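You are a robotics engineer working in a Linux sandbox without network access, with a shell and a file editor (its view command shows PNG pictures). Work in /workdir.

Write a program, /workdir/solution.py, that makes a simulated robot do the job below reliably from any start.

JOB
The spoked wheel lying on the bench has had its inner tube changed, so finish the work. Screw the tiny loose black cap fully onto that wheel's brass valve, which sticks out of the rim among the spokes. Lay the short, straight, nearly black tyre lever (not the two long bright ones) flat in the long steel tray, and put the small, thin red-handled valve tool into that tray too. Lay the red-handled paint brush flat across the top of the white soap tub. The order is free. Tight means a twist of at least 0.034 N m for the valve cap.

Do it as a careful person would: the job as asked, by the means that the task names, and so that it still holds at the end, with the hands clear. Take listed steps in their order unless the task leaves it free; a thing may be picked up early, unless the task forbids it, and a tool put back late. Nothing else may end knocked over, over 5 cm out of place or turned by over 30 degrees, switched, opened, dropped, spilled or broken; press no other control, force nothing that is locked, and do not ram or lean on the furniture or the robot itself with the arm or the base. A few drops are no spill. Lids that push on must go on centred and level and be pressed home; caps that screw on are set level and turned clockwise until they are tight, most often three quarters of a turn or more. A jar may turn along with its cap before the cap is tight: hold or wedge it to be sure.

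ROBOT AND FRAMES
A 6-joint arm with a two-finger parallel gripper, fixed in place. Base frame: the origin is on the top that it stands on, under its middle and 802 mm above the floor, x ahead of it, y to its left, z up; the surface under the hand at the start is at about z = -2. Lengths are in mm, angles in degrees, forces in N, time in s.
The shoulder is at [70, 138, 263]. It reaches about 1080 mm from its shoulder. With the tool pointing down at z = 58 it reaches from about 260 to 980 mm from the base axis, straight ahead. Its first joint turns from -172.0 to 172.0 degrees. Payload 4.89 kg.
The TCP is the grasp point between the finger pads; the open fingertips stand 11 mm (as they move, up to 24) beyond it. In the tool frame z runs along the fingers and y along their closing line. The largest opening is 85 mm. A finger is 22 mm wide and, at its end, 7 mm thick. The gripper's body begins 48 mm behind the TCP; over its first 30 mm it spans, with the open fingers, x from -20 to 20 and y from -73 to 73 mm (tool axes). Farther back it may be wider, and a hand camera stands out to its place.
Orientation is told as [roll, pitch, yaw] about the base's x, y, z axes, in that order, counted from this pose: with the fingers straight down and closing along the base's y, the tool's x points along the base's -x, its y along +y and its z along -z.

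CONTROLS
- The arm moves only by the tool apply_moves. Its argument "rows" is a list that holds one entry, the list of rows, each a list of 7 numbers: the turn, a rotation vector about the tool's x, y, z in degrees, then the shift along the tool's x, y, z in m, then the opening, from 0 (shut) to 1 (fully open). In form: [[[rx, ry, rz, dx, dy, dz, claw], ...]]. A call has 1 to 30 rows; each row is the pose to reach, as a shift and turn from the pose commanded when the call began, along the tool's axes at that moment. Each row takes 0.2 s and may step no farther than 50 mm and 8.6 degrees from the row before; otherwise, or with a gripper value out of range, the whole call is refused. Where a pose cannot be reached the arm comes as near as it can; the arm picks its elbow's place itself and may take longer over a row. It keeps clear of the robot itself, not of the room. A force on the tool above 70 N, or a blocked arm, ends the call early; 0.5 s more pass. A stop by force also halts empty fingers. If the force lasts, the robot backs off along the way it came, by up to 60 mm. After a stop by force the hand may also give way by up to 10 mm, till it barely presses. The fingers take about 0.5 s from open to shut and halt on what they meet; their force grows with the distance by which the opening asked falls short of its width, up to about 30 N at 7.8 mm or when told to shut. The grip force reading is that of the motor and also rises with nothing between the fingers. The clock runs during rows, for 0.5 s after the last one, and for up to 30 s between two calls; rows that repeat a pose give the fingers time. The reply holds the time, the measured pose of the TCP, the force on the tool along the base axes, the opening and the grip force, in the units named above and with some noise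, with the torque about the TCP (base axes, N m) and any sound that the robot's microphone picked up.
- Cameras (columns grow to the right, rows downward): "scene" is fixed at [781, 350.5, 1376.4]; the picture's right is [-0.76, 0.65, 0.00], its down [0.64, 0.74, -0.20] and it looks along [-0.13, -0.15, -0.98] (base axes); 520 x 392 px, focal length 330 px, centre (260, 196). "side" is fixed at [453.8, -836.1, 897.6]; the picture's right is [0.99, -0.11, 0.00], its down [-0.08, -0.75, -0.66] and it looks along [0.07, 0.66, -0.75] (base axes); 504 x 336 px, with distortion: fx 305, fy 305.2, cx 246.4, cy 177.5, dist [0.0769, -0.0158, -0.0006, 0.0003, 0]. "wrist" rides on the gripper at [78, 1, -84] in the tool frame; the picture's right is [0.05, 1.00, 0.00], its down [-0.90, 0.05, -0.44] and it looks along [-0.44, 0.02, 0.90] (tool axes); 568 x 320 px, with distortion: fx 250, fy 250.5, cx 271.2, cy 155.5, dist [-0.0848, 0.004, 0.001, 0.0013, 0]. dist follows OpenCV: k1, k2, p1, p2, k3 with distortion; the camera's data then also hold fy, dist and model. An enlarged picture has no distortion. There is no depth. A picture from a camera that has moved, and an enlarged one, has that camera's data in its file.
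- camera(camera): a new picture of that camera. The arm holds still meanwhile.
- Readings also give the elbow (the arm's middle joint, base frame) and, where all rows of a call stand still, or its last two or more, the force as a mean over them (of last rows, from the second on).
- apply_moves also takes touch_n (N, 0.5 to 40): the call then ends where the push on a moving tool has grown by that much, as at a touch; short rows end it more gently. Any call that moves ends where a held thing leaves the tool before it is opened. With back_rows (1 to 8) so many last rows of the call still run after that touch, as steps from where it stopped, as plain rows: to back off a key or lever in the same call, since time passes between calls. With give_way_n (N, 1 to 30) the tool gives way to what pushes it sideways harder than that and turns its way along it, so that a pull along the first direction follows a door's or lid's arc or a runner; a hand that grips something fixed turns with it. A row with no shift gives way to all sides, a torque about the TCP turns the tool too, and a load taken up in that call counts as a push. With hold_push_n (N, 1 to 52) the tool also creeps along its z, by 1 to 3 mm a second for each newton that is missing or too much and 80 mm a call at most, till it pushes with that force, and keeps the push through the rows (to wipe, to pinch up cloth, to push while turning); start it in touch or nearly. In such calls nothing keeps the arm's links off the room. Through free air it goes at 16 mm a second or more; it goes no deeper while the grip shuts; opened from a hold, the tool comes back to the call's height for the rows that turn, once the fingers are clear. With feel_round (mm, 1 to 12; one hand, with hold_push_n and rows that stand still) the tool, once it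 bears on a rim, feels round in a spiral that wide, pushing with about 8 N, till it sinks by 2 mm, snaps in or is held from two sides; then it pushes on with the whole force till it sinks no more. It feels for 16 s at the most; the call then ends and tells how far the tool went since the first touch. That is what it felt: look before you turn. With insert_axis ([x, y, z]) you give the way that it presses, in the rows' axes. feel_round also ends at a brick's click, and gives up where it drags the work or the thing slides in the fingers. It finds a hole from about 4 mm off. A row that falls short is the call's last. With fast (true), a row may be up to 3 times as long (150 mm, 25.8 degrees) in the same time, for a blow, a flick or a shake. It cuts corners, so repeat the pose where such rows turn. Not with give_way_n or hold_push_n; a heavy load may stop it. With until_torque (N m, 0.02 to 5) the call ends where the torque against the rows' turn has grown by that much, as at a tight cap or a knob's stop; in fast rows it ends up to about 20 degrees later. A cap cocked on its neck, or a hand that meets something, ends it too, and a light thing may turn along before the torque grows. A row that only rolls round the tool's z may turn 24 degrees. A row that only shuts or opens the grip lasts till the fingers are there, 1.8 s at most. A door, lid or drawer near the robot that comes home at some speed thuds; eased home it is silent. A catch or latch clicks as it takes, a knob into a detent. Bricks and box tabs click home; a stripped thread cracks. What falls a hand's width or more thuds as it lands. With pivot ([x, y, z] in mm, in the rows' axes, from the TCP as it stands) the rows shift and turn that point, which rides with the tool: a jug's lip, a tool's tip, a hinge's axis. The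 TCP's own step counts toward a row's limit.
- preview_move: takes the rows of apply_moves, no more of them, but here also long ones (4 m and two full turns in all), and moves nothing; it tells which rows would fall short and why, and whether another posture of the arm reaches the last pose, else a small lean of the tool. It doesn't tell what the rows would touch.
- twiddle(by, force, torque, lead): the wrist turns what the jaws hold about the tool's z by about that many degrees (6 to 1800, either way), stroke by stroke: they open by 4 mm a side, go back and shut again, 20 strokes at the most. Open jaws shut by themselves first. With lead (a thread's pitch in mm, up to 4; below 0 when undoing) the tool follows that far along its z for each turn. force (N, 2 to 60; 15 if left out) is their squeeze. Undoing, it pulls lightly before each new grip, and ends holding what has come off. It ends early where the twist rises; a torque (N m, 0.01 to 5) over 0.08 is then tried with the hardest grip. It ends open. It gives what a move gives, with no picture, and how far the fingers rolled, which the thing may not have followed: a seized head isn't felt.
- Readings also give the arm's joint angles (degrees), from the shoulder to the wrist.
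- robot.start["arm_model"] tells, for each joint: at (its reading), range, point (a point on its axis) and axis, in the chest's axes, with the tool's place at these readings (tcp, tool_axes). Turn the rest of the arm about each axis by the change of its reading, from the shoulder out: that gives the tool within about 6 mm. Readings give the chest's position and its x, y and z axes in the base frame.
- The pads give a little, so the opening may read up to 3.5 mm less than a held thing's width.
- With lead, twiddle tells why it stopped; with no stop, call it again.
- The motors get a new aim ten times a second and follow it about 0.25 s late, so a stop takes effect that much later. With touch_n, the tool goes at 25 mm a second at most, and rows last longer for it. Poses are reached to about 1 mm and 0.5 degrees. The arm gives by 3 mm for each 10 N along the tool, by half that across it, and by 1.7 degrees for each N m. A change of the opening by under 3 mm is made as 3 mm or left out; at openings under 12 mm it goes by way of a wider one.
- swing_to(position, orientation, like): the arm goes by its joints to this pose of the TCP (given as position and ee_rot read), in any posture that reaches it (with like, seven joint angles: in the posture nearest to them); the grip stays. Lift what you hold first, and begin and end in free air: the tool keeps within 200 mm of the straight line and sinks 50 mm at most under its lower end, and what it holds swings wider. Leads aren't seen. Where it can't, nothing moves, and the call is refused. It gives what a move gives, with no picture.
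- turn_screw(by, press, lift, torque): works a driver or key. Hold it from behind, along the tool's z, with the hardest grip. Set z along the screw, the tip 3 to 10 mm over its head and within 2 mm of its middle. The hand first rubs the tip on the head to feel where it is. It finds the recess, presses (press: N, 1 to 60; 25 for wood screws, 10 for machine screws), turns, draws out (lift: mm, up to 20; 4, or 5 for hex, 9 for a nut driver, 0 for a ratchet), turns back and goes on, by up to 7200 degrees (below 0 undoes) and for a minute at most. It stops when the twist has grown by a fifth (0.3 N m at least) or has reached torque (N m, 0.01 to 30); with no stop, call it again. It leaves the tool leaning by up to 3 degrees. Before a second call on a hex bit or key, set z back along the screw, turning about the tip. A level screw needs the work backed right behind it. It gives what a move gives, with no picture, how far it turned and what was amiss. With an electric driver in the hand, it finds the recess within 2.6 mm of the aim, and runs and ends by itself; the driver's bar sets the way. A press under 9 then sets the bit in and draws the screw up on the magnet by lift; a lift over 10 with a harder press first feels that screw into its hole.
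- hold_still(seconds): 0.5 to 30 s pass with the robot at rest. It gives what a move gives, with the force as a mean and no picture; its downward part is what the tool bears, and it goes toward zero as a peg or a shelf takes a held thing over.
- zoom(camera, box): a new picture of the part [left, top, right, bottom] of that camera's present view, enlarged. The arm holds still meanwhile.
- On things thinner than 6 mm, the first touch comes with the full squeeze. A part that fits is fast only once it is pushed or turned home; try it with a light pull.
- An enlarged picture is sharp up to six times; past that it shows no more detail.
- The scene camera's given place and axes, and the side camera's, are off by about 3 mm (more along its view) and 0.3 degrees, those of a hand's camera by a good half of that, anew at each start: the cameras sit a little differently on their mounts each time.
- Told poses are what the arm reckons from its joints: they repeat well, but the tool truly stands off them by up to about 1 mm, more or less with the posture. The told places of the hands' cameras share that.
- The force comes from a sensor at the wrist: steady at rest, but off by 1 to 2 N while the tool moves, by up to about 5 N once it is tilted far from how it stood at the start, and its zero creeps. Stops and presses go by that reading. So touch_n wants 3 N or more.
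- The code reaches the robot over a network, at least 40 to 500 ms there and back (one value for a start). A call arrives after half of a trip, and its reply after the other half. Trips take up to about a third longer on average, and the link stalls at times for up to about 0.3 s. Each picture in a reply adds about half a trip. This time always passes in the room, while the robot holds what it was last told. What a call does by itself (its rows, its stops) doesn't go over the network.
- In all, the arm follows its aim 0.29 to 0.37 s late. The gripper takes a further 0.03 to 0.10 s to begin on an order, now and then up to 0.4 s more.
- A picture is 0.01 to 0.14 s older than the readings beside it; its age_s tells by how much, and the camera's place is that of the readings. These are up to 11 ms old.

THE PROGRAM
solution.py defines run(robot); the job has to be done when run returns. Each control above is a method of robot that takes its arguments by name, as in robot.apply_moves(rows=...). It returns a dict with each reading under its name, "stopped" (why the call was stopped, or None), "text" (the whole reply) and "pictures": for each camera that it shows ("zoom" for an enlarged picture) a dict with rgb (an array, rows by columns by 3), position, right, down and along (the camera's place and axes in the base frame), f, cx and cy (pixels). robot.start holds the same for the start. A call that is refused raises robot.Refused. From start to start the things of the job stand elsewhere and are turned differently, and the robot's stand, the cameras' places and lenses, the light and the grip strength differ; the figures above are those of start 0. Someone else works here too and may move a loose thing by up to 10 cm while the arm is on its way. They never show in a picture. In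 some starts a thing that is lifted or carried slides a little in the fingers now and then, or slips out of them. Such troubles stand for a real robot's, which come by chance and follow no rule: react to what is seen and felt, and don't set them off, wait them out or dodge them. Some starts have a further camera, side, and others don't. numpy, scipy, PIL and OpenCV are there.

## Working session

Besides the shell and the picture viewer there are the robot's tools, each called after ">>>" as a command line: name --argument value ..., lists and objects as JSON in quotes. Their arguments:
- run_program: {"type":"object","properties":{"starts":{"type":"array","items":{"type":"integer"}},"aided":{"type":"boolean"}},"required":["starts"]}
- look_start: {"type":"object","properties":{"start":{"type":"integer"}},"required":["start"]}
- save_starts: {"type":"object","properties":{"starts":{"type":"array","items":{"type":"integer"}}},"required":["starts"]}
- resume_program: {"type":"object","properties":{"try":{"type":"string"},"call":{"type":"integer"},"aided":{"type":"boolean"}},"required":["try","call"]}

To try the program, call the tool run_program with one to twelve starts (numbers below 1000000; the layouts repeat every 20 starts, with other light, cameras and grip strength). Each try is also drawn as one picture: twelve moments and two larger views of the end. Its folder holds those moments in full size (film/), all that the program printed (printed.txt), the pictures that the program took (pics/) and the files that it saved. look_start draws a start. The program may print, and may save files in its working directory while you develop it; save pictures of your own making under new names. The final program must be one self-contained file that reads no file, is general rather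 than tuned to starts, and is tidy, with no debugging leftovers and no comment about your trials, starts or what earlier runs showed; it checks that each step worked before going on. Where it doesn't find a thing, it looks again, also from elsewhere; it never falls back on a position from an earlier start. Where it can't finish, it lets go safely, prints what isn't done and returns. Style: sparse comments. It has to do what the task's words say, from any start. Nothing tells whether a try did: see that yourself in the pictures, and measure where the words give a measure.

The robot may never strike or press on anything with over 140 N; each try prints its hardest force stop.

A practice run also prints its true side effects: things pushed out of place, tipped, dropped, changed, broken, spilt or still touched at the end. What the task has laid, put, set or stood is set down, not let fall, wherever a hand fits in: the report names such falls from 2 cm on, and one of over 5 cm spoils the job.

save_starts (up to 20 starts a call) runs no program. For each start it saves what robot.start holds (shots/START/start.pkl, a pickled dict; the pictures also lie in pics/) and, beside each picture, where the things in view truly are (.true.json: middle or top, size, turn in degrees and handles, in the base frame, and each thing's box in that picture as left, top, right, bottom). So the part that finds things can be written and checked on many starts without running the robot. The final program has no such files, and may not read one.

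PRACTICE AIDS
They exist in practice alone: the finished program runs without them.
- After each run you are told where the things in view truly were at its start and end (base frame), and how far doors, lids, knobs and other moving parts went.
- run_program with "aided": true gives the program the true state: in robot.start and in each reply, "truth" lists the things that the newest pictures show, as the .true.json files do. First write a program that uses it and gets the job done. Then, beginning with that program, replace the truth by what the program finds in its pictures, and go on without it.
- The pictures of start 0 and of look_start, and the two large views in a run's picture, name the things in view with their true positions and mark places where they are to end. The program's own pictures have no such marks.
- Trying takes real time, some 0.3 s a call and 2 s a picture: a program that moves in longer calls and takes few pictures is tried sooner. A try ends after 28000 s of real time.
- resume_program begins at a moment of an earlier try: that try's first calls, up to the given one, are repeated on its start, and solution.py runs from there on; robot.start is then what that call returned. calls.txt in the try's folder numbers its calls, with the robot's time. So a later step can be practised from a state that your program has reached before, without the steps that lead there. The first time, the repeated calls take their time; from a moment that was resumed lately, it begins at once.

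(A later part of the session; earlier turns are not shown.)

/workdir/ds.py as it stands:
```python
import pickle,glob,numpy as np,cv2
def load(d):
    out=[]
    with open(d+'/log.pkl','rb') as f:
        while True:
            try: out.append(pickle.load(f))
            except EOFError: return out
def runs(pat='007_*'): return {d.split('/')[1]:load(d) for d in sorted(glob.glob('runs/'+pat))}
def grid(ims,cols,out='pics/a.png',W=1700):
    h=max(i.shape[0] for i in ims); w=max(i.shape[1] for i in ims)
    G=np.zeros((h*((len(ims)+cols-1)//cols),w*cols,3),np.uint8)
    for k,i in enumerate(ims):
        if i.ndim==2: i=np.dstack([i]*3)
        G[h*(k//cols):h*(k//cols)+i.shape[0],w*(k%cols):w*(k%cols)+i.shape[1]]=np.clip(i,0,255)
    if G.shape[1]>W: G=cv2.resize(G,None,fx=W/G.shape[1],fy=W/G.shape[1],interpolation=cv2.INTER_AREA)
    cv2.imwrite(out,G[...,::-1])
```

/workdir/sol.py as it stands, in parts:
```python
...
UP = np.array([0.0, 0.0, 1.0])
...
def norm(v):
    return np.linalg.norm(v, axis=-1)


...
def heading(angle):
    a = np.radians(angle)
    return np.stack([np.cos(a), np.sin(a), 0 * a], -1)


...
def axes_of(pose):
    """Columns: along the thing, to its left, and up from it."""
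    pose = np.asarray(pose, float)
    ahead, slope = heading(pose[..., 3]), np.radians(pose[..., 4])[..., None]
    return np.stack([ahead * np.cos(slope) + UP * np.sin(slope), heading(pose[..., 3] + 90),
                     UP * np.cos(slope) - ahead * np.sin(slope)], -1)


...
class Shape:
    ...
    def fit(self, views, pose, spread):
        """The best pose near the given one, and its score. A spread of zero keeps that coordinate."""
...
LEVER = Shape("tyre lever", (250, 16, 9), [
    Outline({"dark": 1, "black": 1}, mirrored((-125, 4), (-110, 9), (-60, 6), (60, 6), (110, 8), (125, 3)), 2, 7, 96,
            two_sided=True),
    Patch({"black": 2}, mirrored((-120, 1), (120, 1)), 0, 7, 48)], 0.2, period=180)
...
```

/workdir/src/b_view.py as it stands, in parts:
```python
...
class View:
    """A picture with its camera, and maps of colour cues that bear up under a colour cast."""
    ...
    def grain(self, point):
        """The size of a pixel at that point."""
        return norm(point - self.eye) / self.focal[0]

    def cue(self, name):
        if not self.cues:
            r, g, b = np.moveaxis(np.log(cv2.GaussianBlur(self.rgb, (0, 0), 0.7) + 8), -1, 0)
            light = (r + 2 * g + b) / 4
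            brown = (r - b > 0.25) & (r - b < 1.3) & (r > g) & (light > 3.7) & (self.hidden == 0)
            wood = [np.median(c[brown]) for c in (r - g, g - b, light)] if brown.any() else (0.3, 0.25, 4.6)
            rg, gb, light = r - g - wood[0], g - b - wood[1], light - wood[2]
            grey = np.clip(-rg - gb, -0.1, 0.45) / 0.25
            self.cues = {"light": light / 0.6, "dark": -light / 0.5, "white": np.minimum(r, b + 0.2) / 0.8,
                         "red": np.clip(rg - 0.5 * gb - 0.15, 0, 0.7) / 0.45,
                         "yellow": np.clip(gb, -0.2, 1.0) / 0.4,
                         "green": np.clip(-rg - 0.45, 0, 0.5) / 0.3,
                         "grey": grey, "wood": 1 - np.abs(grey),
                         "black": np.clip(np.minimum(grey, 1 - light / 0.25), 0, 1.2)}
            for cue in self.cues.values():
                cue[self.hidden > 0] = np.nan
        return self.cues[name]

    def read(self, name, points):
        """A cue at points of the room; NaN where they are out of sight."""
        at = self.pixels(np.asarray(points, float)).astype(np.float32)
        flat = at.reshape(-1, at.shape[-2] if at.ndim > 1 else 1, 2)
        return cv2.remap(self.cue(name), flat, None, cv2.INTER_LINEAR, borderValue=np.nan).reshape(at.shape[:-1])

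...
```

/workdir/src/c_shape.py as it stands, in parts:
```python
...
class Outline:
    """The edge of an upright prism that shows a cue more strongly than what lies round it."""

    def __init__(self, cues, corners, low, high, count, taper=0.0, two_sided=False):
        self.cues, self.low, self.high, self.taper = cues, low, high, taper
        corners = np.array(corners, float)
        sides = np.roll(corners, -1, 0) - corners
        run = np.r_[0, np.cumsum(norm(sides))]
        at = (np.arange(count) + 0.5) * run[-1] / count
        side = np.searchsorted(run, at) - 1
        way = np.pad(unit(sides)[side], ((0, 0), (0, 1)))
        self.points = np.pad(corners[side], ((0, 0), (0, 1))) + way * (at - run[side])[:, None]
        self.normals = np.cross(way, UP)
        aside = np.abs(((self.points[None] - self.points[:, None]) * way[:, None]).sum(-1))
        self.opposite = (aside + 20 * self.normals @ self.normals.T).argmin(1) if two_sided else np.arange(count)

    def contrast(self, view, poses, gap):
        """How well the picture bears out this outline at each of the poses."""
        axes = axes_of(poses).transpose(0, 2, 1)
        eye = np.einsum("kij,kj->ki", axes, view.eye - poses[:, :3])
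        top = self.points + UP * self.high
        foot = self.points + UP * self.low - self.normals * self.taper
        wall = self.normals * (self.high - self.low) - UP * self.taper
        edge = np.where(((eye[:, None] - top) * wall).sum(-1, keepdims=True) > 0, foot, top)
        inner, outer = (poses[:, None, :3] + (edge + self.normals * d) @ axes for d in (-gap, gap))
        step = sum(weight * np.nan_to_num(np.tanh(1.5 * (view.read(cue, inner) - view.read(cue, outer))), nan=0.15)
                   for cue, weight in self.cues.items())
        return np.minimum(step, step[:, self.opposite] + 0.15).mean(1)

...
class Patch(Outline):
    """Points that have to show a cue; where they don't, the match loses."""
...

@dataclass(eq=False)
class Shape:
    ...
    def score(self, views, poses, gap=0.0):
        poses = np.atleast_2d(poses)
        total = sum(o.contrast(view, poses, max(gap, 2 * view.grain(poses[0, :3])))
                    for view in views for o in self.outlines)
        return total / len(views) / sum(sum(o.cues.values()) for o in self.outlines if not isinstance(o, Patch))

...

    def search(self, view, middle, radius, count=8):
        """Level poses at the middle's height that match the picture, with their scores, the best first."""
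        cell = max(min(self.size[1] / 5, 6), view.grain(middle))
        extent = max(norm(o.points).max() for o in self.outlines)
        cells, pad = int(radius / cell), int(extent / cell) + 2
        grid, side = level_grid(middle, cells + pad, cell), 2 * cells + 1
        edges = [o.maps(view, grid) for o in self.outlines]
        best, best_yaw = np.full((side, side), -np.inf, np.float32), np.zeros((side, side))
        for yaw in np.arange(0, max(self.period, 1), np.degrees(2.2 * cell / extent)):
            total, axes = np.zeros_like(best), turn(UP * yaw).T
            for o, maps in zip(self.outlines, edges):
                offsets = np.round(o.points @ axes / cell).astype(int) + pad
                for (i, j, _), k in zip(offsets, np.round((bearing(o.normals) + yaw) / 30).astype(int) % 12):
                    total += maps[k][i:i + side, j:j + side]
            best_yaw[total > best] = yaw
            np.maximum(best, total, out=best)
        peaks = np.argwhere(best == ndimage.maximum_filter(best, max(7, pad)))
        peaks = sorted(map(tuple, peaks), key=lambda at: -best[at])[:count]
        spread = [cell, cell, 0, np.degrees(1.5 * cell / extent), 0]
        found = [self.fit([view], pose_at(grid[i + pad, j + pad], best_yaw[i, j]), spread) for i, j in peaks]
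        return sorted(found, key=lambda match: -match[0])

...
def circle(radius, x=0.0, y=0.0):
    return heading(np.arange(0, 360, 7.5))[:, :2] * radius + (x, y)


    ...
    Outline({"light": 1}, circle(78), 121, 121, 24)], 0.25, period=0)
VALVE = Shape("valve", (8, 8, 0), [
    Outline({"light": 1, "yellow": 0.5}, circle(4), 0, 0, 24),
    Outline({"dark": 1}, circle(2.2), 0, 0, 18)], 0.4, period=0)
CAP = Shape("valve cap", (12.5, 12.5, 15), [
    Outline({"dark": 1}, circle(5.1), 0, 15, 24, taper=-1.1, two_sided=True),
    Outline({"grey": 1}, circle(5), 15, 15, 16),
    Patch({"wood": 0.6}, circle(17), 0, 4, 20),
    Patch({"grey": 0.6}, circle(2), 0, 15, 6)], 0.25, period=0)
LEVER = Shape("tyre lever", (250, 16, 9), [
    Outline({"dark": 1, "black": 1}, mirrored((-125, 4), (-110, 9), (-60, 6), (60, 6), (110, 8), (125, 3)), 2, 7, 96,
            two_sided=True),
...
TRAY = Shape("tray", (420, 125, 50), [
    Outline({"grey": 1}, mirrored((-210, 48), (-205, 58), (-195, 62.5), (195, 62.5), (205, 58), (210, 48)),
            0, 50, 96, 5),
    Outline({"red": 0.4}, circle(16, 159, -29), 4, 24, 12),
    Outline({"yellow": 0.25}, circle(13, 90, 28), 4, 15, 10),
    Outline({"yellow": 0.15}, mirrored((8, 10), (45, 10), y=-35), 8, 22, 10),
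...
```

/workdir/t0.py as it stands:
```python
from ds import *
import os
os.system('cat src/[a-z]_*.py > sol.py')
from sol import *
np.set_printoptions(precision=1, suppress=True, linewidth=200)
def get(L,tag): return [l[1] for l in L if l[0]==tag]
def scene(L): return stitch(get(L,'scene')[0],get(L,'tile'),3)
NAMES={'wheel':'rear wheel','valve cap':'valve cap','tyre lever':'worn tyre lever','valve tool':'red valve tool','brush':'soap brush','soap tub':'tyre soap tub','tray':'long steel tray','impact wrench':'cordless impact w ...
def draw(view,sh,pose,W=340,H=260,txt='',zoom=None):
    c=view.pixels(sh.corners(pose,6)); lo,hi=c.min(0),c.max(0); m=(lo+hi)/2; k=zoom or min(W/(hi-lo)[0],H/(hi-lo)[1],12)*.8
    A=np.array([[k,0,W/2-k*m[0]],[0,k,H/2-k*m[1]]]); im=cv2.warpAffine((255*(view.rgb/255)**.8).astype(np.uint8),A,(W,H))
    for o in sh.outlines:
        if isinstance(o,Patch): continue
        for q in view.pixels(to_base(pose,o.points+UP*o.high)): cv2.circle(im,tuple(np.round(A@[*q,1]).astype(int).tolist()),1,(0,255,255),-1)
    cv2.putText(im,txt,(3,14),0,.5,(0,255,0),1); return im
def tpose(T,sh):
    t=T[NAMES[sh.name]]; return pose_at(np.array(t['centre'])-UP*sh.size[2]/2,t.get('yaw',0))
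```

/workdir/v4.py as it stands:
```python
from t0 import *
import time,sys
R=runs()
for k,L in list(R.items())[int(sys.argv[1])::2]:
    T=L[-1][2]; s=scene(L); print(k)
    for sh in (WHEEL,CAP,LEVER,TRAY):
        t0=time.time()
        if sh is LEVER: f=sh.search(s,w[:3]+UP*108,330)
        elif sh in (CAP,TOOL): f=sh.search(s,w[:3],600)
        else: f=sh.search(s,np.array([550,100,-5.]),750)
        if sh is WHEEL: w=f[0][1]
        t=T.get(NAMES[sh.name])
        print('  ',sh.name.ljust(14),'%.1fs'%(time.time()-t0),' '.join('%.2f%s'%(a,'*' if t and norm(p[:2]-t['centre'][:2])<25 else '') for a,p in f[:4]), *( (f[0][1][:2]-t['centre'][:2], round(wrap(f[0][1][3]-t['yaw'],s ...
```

View /workdir/pics/a.png

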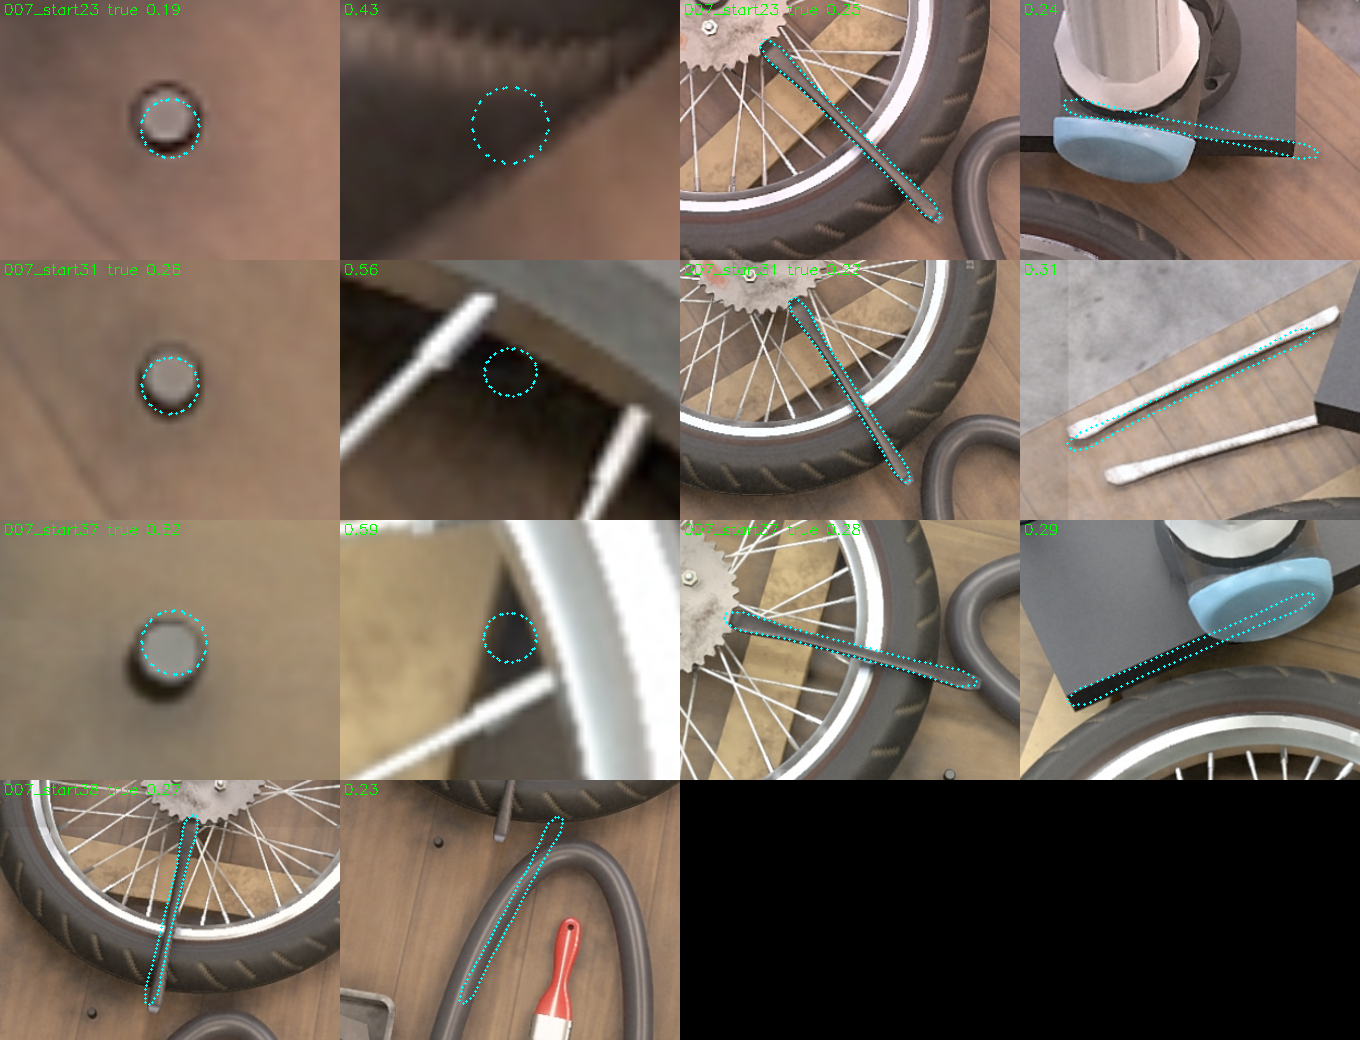

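```bash
cd /workdir && python - <<'E'
s=open('/workdir/src/b_view.py').read()
s=s.replace('''"grey": grey, "wood": 1 - np.abs(grey),''','''"grey": grey, "wood": 1 - np.abs(grey), "dull": grey - light / 0.6,''')
open('/workdir/src/b_view.py','w').write(s)
s=open('/workdir/src/c_shape.py').read()
s=s.replace('''Outline({"dark": 1}, circle(5.1)''','''Outline({"dull": 1.2}, circle(5.1)''').replace('''Outline({"grey": 1}, circle(5), 15, 15, 16)''','''Outline({"grey": 0.8}, circle(5), 15, 15, 16, two_sided=True)''').replace('''Patch({"wood": 0.6}''','''Patch({"wood": 0.8}''')
s=s.replace('{"dark": 1, "black": 1}','{"dark": 0.7, "dull": 1.3}')
s=s.replace("def search(self, view, middle, radius, count=8):","def search(self, view, middle, radius, allowed=None, count=8):")
s=s.replace('''        peaks = np.argwhere(best == ndimage.maximum_filter(best, max(7, pad)))
''','''        if allowed:
            best *= allowed(grid[pad:-pad, pad:-pad])
        peaks = np.argwhere((best == ndimage.maximum_filter(best, max(7, pad))) & (best > 0))
''')
open('/workdir/src/c_shape.py','w').write(s)
E
python - <<'E'
s=open('/workdir/v4.py').read()
s=s.replace("UP*108,330)","UP*108,330,lambda p:norm((p-w[:3])[...,:2])<270)").replace("w[:3],600)","w[:3],600,lambda p:norm((p-w[:3])[...,:2])>270)").replace(",TRAY)",")")
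open('/workdir/v4.py','w').write(s)
E
python v4.py 0 > o0.txt & python v4.py 1 > o1.txt; wait; cat o0.txt o1.txt | sort -s -k1,2 | grep -v '^007\|wheel'
cat > v7.py <<'E'
from t0 import *
import time,sys
R=runs(); ims=[]
for k,L in R.items():
    T=L[-1][2]; zb=T['long steel tray']['foot_top_z'][0]; out=[]
    for tag,sh,rad in (('valve_mid',VALVE,25),('valve',VALVE,12),('cap_far',CAP,120),('cap_mid',CAP,60),('cap',CAP,25)):
        t=tpose(T,sh); 
        if sh is VALVE: t[2]+=3
        o=tag
        for pic in get(L,tag):
            v=View(pic); f=sh.search(v,t[:3],rad,count=4)+[(0,t)]*2
            o+=' %.2f/%.2f%s'%(f[0][0],f[1][0],'' if norm(f[0][1][:2]-t[:2])<8 else '!!')
        out.append(o)
    print(k[-2:],' | '.join(out))
E
python v7.py
```

```text
   tyre lever     0.3s 0.17 0.17 0.16 0.14 [-185.9  -60.2] -41.9
   tyre lever     0.3s 0.19 0.14 0.10 0.10 [-22.1  99.6] -41.2
   tyre lever     0.3s 0.33* 0.18 0.09 0.08 [8.2 2.2] -2.6
   tyre lever     0.3s 0.24 0.23 0.17* 0.15 [-96.2  51.2] -55.9
   tyre lever     0.3s 0.36* 0.27 0.18 0.17 [-1.2 -3. ] -0.1
   tyre lever     0.3s 0.29* 0.14 0.14 0.13 [-3.5 -6.3] -0.6
   tyre lever     0.3s 0.49* 0.22 0.17 0.15 [ -3.7 -10.2] 0.0
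   tyre lever     0.3s 0.48* 0.21 0.19 0.19 [-11.2 -11.8] -0.9
   tyre lever     0.3s 0.41* 0.21 0.21 0.18 [ 4.8 -2.4] 1.1
   tyre lever     0.3s 0.16 0.15 0.12 0.10 [ -83.2 -386. ] -38.7
   tyre lever     0.3s 0.55* 0.19 0.18 0.16 [-6.8 -3.2] 2.0
   tyre lever     0.3s 0.36* 0.18 0.17 0.16 [ 3.5 -8.2] -1.0
   valve cap      0.2s 0.77* 0.51 0.43 0.41 [ 9.  -8.9] 0.0
   valve cap      0.2s 0.78* 0.64 0.52 0.42 [-8.3 -4.4] 0.0
   valve cap      0.2s 0.92* 0.42 0.40 0.35 [-1.2 -3. ] 0.0
   valve cap      0.2s 0.89* 0.62 0.48 0.32 [ 4.2 -1.4] 0.0
   valve cap      0.2s 0.91* 0.47 0.46 0.39 [-0.4 -3.2] 0.0
   valve cap      0.1s 0.91* 0.45 0.44 0.44 [-1.3 -1.5] 0.0
   valve cap      0.2s 0.94* 0.63 0.63 0.49 [-1.2 -4.4] 0.0
   valve cap      0.2s 0.97* 0.61 0.54 0.34 [-8.9 -5.6] 0.0
   valve cap      0.2s 0.96* 0.63 0.61 0.49 [ 6.9 -2.3] 0.0
   valve cap      0.2s 0.80* 0.57 0.52 0.48 [-6.1 -9. ] 0.0
   valve cap      0.2s 0.94* 0.48 0.35 0.31 [-2.9  2. ] 0.0
   valve cap      0.2s 0.89* 0.47 0.39 0.36 [ 5.7 -0.2] 0.0
21 valve_mid 0.38/0.38 | valve 0.80/0.15 0.61/0.16 0.26/0.17 0.85/0.03 | cap_far 0.89/0.47 | cap_mid 0.73/0.15 | cap 0.19/0.00 0.31/0.00
22 valve_mid 0.42/0.24 | valve 0.82/0.13 0.61/0.22 0.24/0.16 0.86/0.21 | cap_far 0.97/0.22 | cap_mid 0.87/-0.04 | cap 0.47/-0.16 0.52/-0.03
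23 valve_mid 0.42/0.26 | valve 0.82/0.17 0.52/0.23 0.20/0.16 0.83/0.20 | cap_far 0.93/0.46 | cap_mid 0.79/0.03 | cap 0.38/-0.02 0.46/-0.01
24 valve_mid 0.36/0.32 | valve 0.82/0.10 0.61/0.23 0.31/0.16 0.86/0.20 | cap_far 0.94/0.19 | cap_mid 0.81/0.06 | cap 0.37/0.00 0.51/0.00
26 valve_mid 0.45/0.23 | valve 0.82/0.02 0.64/0.19 0.26/0.15 0.79/0.17 | cap_far 0.92/0.06 | cap_mid 0.76/0.15 | cap 0.35/0.00 0.41/0.00
27 valve_mid 0.32/0.25 | valve 0.83/0.00 0.55/0.19 0.16/0.13 0.84/0.06 | cap_far 0.96/0.43 | cap_mid 0.82/0.11 | cap 0.27/0.02 0.34/0.00
28 valve_mid 0.27/0.25 | valve 0.72/0.15 0.77/0.23 0.17/0.08!! 0.77/0.15 | cap_far 0.93/0.43 | cap_mid 0.80/-0.06 | cap 0.18/0.13 0.32/0.03
31 valve_mid 0.39/0.21 | valve 0.81/0.16 0.43/0.16 0.23/0.14 0.79/0.18 | cap_far 0.93/-0.04 | cap_mid 0.81/-0.20 | cap 0.25/0.00 0.34/0.00
33 valve_mid 0.40/0.25 | valve 0.84/0.22 0.57/0.15 0.26/0.17 0.86/0.20 | cap_far 0.88/0.40 | cap_mid 0.80/0.16 | cap 0.38/0.00 0.41/0.00
35 valve_mid 0.46/0.25 | valve 0.82/0.16 0.19/0.16 0.18/0.18!! 0.86/0.20 | cap_far 0.94/0.44 | cap_mid 0.85/0.20 | cap 0.37/0.00 0.40/0.15
37 valve_mid 0.43/0.24 | valve 0.81/0.19 0.72/0.21 0.19/0.15 0.86/0.19 | cap_far 0.94/0.35 | cap_mid 0.72/0.03 | cap 0.38/0.03 0.47/0.00
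38 valve_mid 0.36/0.22 | valve 0.81/0.12 0.24/0.09 0.22/0.18 0.85/0.21 | cap_far 0.92/0.25 | cap_mid 0.75/0.15 | cap 0.38/-0.15 0.45/-0.11
```

```bash
cd /workdir && cat > v6.py <<'E'
from t0 import *
R=runs(); ims=[]
for k,L in R.items():
    T=L[-1][2]; s=scene(L); w=np.array([*T['rear wheel']['centre'][:2],-5])
    sh=LEVER
    f=sh.search(s,w+UP*108,330,lambda p:norm((p-w[:3])[...,:2])<270)
    t=tpose(T,sh)
    if norm(f[0][1][:2]-t[:2])>25 and len(ims)<4:
            a,p=sh.fit([s],t,[6,6,0,1,0]); ims.append(draw(s,sh,p,txt=k+' true %.2f'%a))
            a,p=[x for x in f if norm(x[1][:2]-t[:2])>25][0]; ims.append(draw(s,sh,p,txt='%.2f'%a))
ims.append(ims[0]*0)
for k in ('007_start21','007_start28','007_start35'):
    L=R[k]; T=L[-1][2]; t=tpose(T,VALVE); t[2]+=3
    for pic in get(L,'valve_mid')+get(L,'valve'):
        v=View(pic); a,p=VALVE.search(v,t[:3],12,count=4)[0]; ims.append(draw(v,VALVE,p,txt='%.2f'%a))
for k in ('007_start21','007_start28','007_start35','007_start22','007_start31'):
    L=R[k]; T=L[-1][2]; t=tpose(T,CAP); v=View(get(L,'cap')[0]); a,p=CAP.search(v,t[:3],12,count=4)[0]; ims.append(draw(v,CAP,p,txt='%.2f'%a))
grid(ims,5)
E
python v6.py
```

```text
(no output)
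```

View /workdir/pics/a.png

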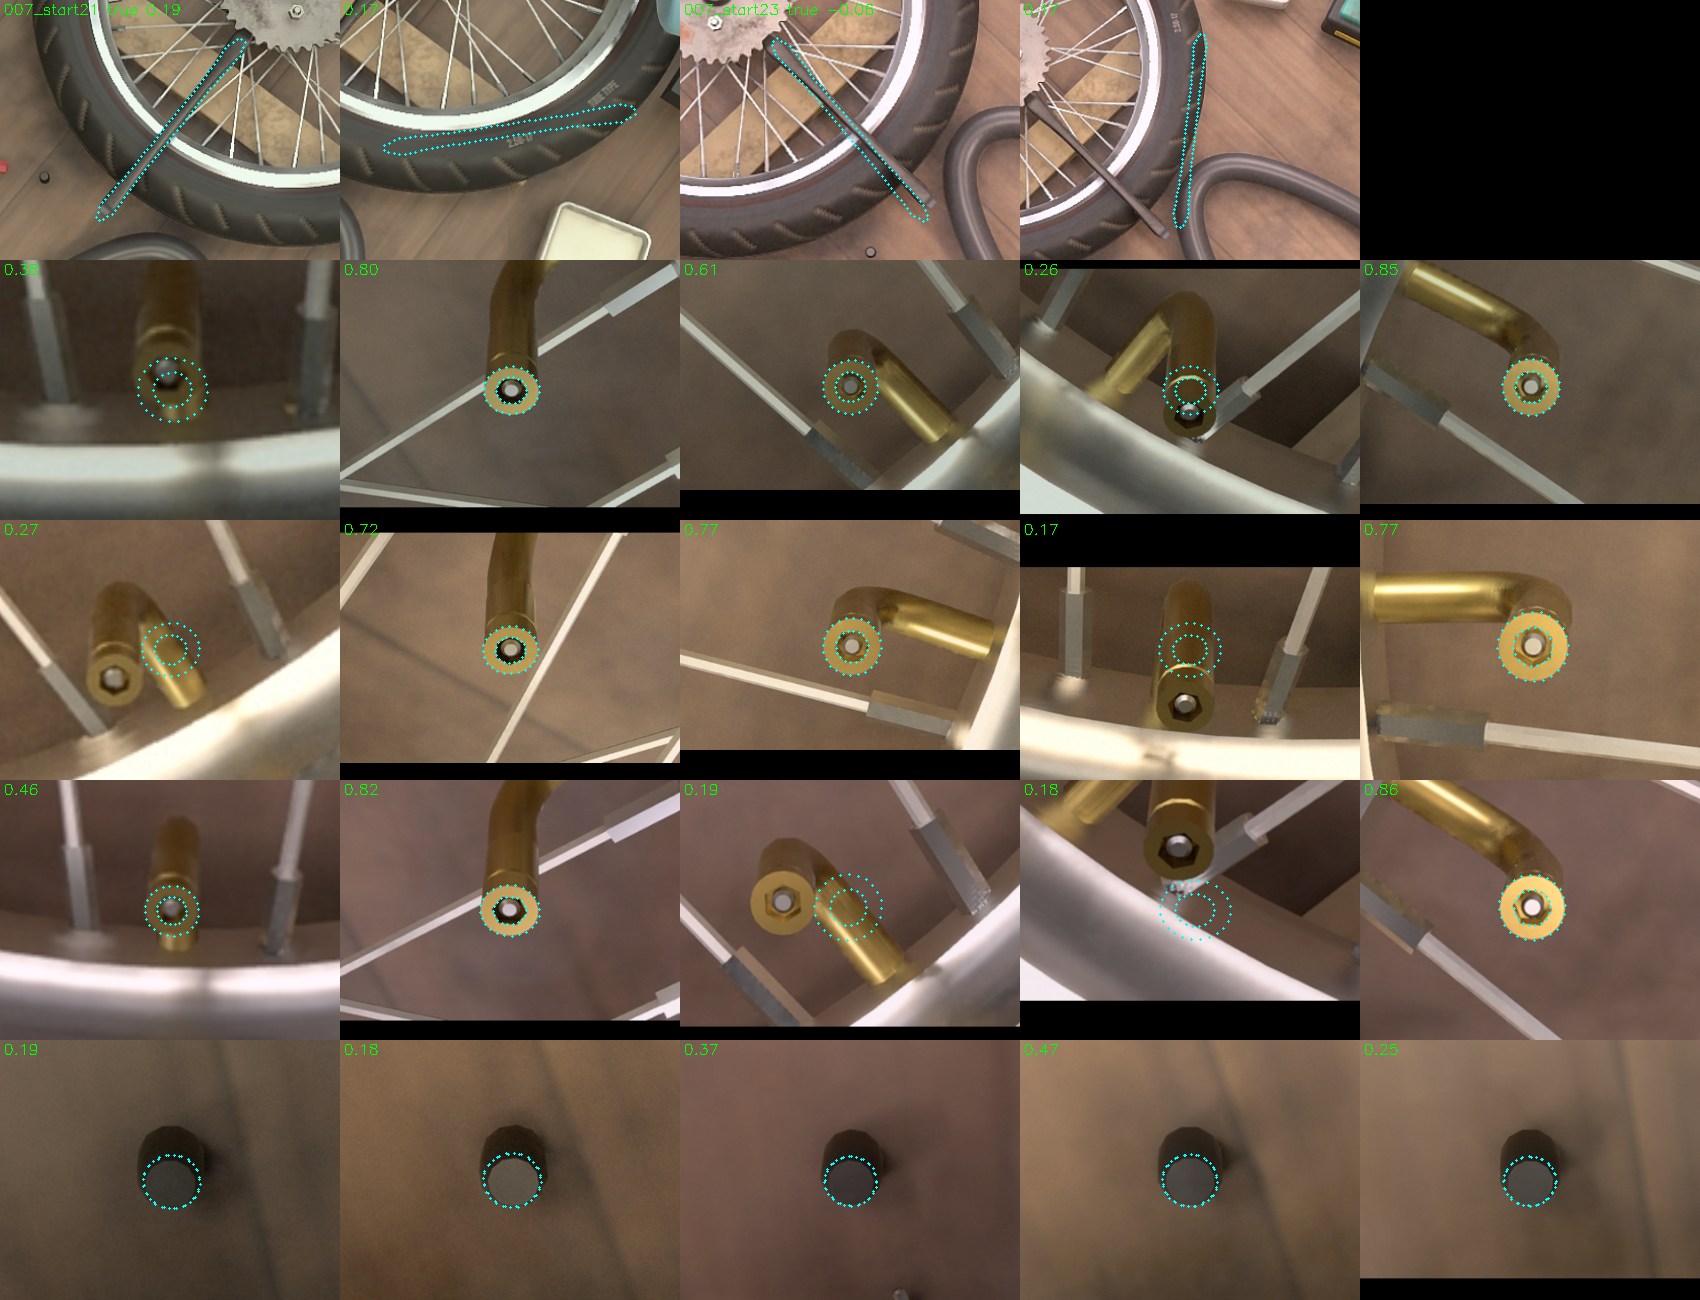

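```bash
cd /workdir && python - <<'E'
s=open('/workdir/src/b_view.py').read()
s=s.replace("np.minimum(grey, 1 - light / 0.25)","np.minimum(1.3 * grey, (0.6 - light) / 0.3)")
open('/workdir/src/b_view.py','w').write(s)
s=open('/workdir/src/c_shape.py').read()
s=s.replace("max(gap, 2 * view.grain(poses[0, :3]))","max(gap, 2 * view.grain(poses[0, :3]))").replace("        poses = np.atleast_2d(poses)\n","        poses, gap = np.atleast_2d(poses), max(gap, min(self.size[1] / 14, 1.2))\n")
a=s.index("VALVE = Shape"); b=s.index("    Patch({\"wood\"")
s=s[:a]+'''VALVE = Shape("valve", (8, 8, 0), [
    Outline({"light": 0.6, "yellow": 0.6}, circle(4), 0, 0, 24),
    Outline({"dark": 0.6}, circle(2.2), 0, 0, 18),
    Outline({"light": 0.6, "grey": 0.6}, circle(1.1), -0.7, -0.7, 12, two_sided=True),
    Patch({"yellow": 1}, circle(3.2), 0, 0, 12)], 0.25, period=0)
CAP = Shape("valve cap", (12.5, 12.5, 15), [
    Outline({"dull": 1.2}, circle(5.8), 0, 12, 24, taper=-0.3, two_sided=True),
    Outline({"grey": 0.8}, circle(4.8), 15, 15, 16, two_sided=True),
'''+s[b:]
s=s.replace("cell = max(min(self.size[1] / 5, 6), view.grain(middle))","cell = max(min(self.size[1] / 5, self.size[0] / 12, 6), view.grain(middle))")
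open('/workdir/src/c_shape.py','w').write(s)
E
python v4.py 0 > o0.txt & python v4.py 1 > o1.txt; wait; cat o0.txt o1.txt | sort -s -k1,2 | grep -v '^007\|wheel'; python v7.py
```

```text
   tyre lever     0.3s 0.17 0.14 0.12 0.11 [-185.8  -60.2] -41.8
   tyre lever     0.3s 0.20 0.18 0.11 0.10 [-29.9  99.3] -41.7
   tyre lever     0.3s 0.37* 0.18 0.14 0.11 [9.6 3.5] -2.6
   tyre lever     0.3s 0.30 0.28 0.18 0.17* [-96.3  51.1] -55.9
   tyre lever     0.3s 0.37* 0.33 0.19 0.18 [-1.4 -3.2] -0.1
   tyre lever     0.3s 0.26 0.18 0.14 0.13 [-25.6 -28.4] -1.7
   tyre lever     0.3s 0.49* 0.22 0.17 0.14 [ -3.8 -10.2] 0.0
   tyre lever     0.3s 0.49* 0.21 0.19 0.19 [-10.5 -11.4] -0.8
   tyre lever     0.3s 0.41* 0.21 0.21 0.18 [ 4.7 -0.4] 0.9
   tyre lever     0.3s 0.23 0.11 0.11 0.09 [-25.  -34.1] -5.5
   tyre lever     0.3s 0.55* 0.21 0.19 0.17 [-6.8 -3.2] 2.0
   tyre lever     0.2s 0.38* 0.16 0.11 0.08 [ 3.7 -8.3] -1.0
   valve cap      0.5s 0.77* 0.50 0.43 0.37 [ 8.9 -8.7] 0.0
   valve cap      0.3s 0.79* 0.65 0.52 0.49 [-8.1 -4.3] 0.0
   valve cap      0.5s 0.93* 0.43 0.37 0.35 [-1.2 -3. ] 0.0
   valve cap      0.2s 0.89* 0.62 0.62 0.48 [ 4.5 -1.4] 0.0
   valve cap      0.4s 0.91* 0.49 0.45 0.38 [-0.5 -3.3] 0.0
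   valve cap      0.5s 0.91* 0.47 0.47 0.45 [-1.3 -1.5] 0.0
   valve cap      0.5s 0.95* 0.61 0.58 0.43 [-1.1 -4.5] 0.0
   valve cap      0.3s 0.97* 0.62 0.58 0.36 [-9.  -5.6] 0.0
   valve cap      0.5s 0.96* 0.62 0.62 0.53 [ 6.8 -2.4] 0.0
   valve cap      0.3s 0.81* 0.60 0.52 0.45 [-5.9 -9. ] 0.0
   valve cap      0.4s 0.94* 0.35 0.27 0.26 [-3.  2.] 0.0
   valve cap      0.3s 0.89* 0.47 0.44 0.40 [ 5.6 -0.1] 0.0
21 valve_mid 0.60/0.25 | valve 0.89/0.08 0.75/0.09 0.52/0.18 0.92/0.13 | cap_far 0.90/0.46 | cap_mid 0.80/0.15 | cap 0.74/0.17 0.80/0.13
22 valve_mid 0.63/0.22 | valve 0.89/0.18 0.77/0.09 0.62/0.15 0.93/0.16 | cap_far 0.97/0.22 | cap_mid 0.89/-0.13 | cap 0.90/0.16 0.92/0.04
23 valve_mid 0.61/0.13 | valve 0.88/0.13 0.72/0.12 0.57/0.18 0.91/0.12 | cap_far 0.93/0.45 | cap_mid 0.84/0.00 | cap 0.82/0.15 0.87/0.02
24 valve_mid 0.62/0.22 | valve 0.88/0.13 0.77/0.12 0.58/0.20 0.93/0.11 | cap_far 0.95/0.16 | cap_mid 0.85/0.16 | cap 0.92/0.15 0.94/0.15
26 valve_mid 0.66/0.20 | valve 0.89/0.12 0.79/0.12 0.63/0.23 0.92/0.16 | cap_far 0.93/0.07 | cap_mid 0.87/0.15 | cap 0.85/0.16 0.90/0.15
27 valve_mid 0.66/0.16 | valve 0.88/0.07 0.75/0.16 0.63/0.21 0.92/0.18 | cap_far 0.97/0.44 | cap_mid 0.86/0.14 | cap 0.79/0.15 0.93/0.18
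28 valve_mid 0.70/0.18 | valve 0.81/0.09 0.88/0.12 0.58/0.22 0.89/0.17 | cap_far 0.94/0.40 | cap_mid 0.82/0.19 | cap 0.75/0.17 0.81/0.00
31 valve_mid 0.57/0.22 | valve 0.76/0.18 0.70/0.15 0.67/0.19 0.90/0.22 | cap_far 0.93/0.15 | cap_mid 0.89/0.14 | cap 0.87/0.15 0.90/0.16
33 valve_mid 0.62/0.27 | valve 0.89/0.13 0.74/0.09 0.61/0.20 0.92/0.09 | cap_far 0.89/0.40 | cap_mid 0.86/0.15 | cap 0.88/0.17 0.88/0.00
35 valve_mid 0.66/0.26 | valve 0.88/0.12 0.79/0.12 0.59/0.22 0.94/0.10 | cap_far 0.94/0.45 | cap_mid 0.90/0.23 | cap 0.87/0.15 0.87/0.15
37 valve_mid 0.60/0.21 | valve 0.88/0.12 0.83/0.11 0.57/0.23 0.93/0.14 | cap_far 0.94/0.36 | cap_mid 0.80/0.08 | cap 0.80/0.16 0.90/0.15
38 valve_mid 0.65/0.19 | valve 0.88/0.16 0.75/0.13 0.58/0.18 0.92/0.12 | cap_far 0.92/0.20 | cap_mid 0.82/-0.04 | cap 0.76/0.17 0.89/0.00
```

```bash
cd /workdir && python - <<'E'
import re
s=open('/workdir/src/c_shape.py').read()
s=s.replace('"""The edge of an upright prism that shows a cue more strongly than what lies round it."""','"""The edge of an upright prism that shows one of the cues more strongly than what lies round it."""')
s=s.replace("def __init__(self, cues, corners,","def __init__(self, cues, weight, corners,").replace("self.cues, self.low, self.high, self.taper = cues, low, high, taper","self.cues, self.weight, self.low, self.high, self.taper = cues.split(), weight, low, high, taper")
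a=s.index("        step = sum(weight"); b=s.index("@dataclass(eq=False)")
s=s[:a]+'''        step = np.max([view.read(cue, inner) - view.read(cue, outer) for cue in self.cues], 0)
        step = np.nan_to_num(np.tanh(1.5 * step), nan=0.15)
        return self.weight * np.minimum(step, step[:, self.opposite] + 0.15).mean(1)

    def maps(self, view, grid):
        """For twelve directions, how strongly the cues fall off that way at each cell."""
        plane = grid + UP * (0.3 * self.low + 0.7 * self.high)
        slopes = [np.nan_to_num(np.gradient(cv2.GaussianBlur(view.read(cue, plane), (5, 5), 0.8))) for cue in self.cues]
        return [np.tanh(-4 * np.min([x * along_x + y * along_y for along_x, along_y in slopes], 0))
                * (self.weight / len(self.points)) for x, y, _ in heading(np.arange(12) * 30.0).astype(np.float32)]


class Patch(Outline):
    """Points that have to show a cue; where they don't, the match loses."""

    def lack(self, view, points):
        return self.weight * np.nan_to_num(np.clip(2 * view.read(self.cues[0], points) - 1.2, -1, 0))

    def contrast(self, view, poses, gap):
        points = poses[:, None, :3] + (self.points + UP * self.high) @ axes_of(poses).transpose(0, 2, 1)
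        return self.lack(view, points).mean(1)

    def maps(self, view, grid):
        return [self.lack(view, grid + UP * self.high) / len(self.points)] * 12


'''+s[b:]
s=s.replace("sum(sum(o.cues.values()) for o","sum(o.weight for o")
def conv(m):
    d=eval(m.group(2)); return '%s("%s", %g,'%(m.group(1),' '.join(d),sum(d.values()))
s=re.sub(r'(Outline|Patch)\((\{[^}]*\}),',conv,s)
s=s.replace('Outline("dark dull", 2','Outline("dark grey", 1').replace('Patch("black", 2','Patch("black", 1.5')
open('/workdir/src/c_shape.py','w').write(s)
E
sed -i 's/(WHEEL,CAP,LEVER)/(WHEEL,LEVER)/' v4.py
python v4.py 0 > o0.txt & python v4.py 1 > o1.txt; wait; cat o0.txt o1.txt | sort -s -k1,2 | grep -v '^007'; python v7.py | cut -c1-72
```

```text
   tyre lever     0.3s 0.67* 0.37 0.36 0.35 [-4.3 -8.4] 0.7
   tyre lever     0.3s 0.72* 0.41 0.38 0.38 [-13.4  -9.9] 0.7
   tyre lever     0.3s 0.72* 0.41 0.28 0.26 [ 5.  -3.7] 1.0
   tyre lever     0.3s 0.52 0.44 0.41 0.41 [-21.  -25.2] -0.9
   tyre lever     0.2s 0.75* 0.38 0.36 0.32 [-4.  -0.2] 1.3
   tyre lever     0.3s 0.66* 0.46 0.41 0.41 [ 1.2 -5.8] 0.3
   wheel          0.2s 0.51* 0.24 0.21 0.17 [-7.4 -4.9] 0.0
   wheel          0.2s 0.53* 0.20 0.20 0.18 [ 8.2 -0.8] 0.0
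   wheel          0.3s 0.49* 0.17 0.17 0.15 [ 0.2 -3.4] 0.0
   wheel          0.3s 0.44* 0.17 0.14 0.13 [ 8.4 -5. ] 0.0
   wheel          0.3s 0.51* 0.21 0.18 0.17 [-4.8 -9.1] 0.0
   wheel          0.3s 0.47* 0.14 0.14 0.13 [-0.7  3.6] 0.0
21 valve_mid 0.72/0.47 | valve 0.97/0.17 0.84/0.41 0.83/0.40 0.96/0.32 |
22 valve_mid 0.75/0.37 | valve 0.98/0.27 0.88/0.33 0.89/0.38 0.96/0.39 |
23 valve_mid 0.71/0.32 | valve 0.96/0.18 0.82/0.35 0.85/0.33 0.95/0.36 |
24 valve_mid 0.77/0.43 | valve 0.99/0.00 0.88/0.38 0.91/0.44 0.97/0.36 |
26 valve_mid 0.75/0.39 | valve 0.98/0.17 0.89/0.33 0.90/0.42 0.96/0.40 |
27 valve_mid 0.77/0.36 | valve 0.98/0.15 0.85/0.44 0.90/0.42 0.96/0.41 |
28 valve_mid 0.79/0.43 | valve 0.96/0.31 0.94/0.34 0.83/0.42 0.93/0.43 |
31 valve_mid 0.71/0.45 | valve 0.91/0.27 0.81/0.41 0.86/0.36 0.96/0.41 |
33 valve_mid 0.74/0.49 | valve 0.98/0.00 0.85/0.35 0.87/0.39 0.96/0.29 |
35 valve_mid 0.75/0.44 | valve 0.98/0.22 0.88/0.36 0.87/0.42 0.97/0.41 |
37 valve_mid 0.73/0.43 | valve 0.98/0.20 0.90/0.29 0.86/0.44 0.96/0.41 |
38 valve_mid 0.74/0.34 | valve 0.98/0.25 0.85/0.37 0.88/0.35 0.95/0.41 |Traceback (most recent call last):
  File "/workdir/v4.py", line 5, in <module>
    T=L[-1][2]; s=scene(L); print(k)
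                  ~~~~~^^^
  File "/workdir/t0.py", line 7, in scene
    def scene(L): return stitch(get(L,'scene')[0],get(L,'tile'),3)
                         ^^^^^^
NameError: name 'stitch' is not defined
```

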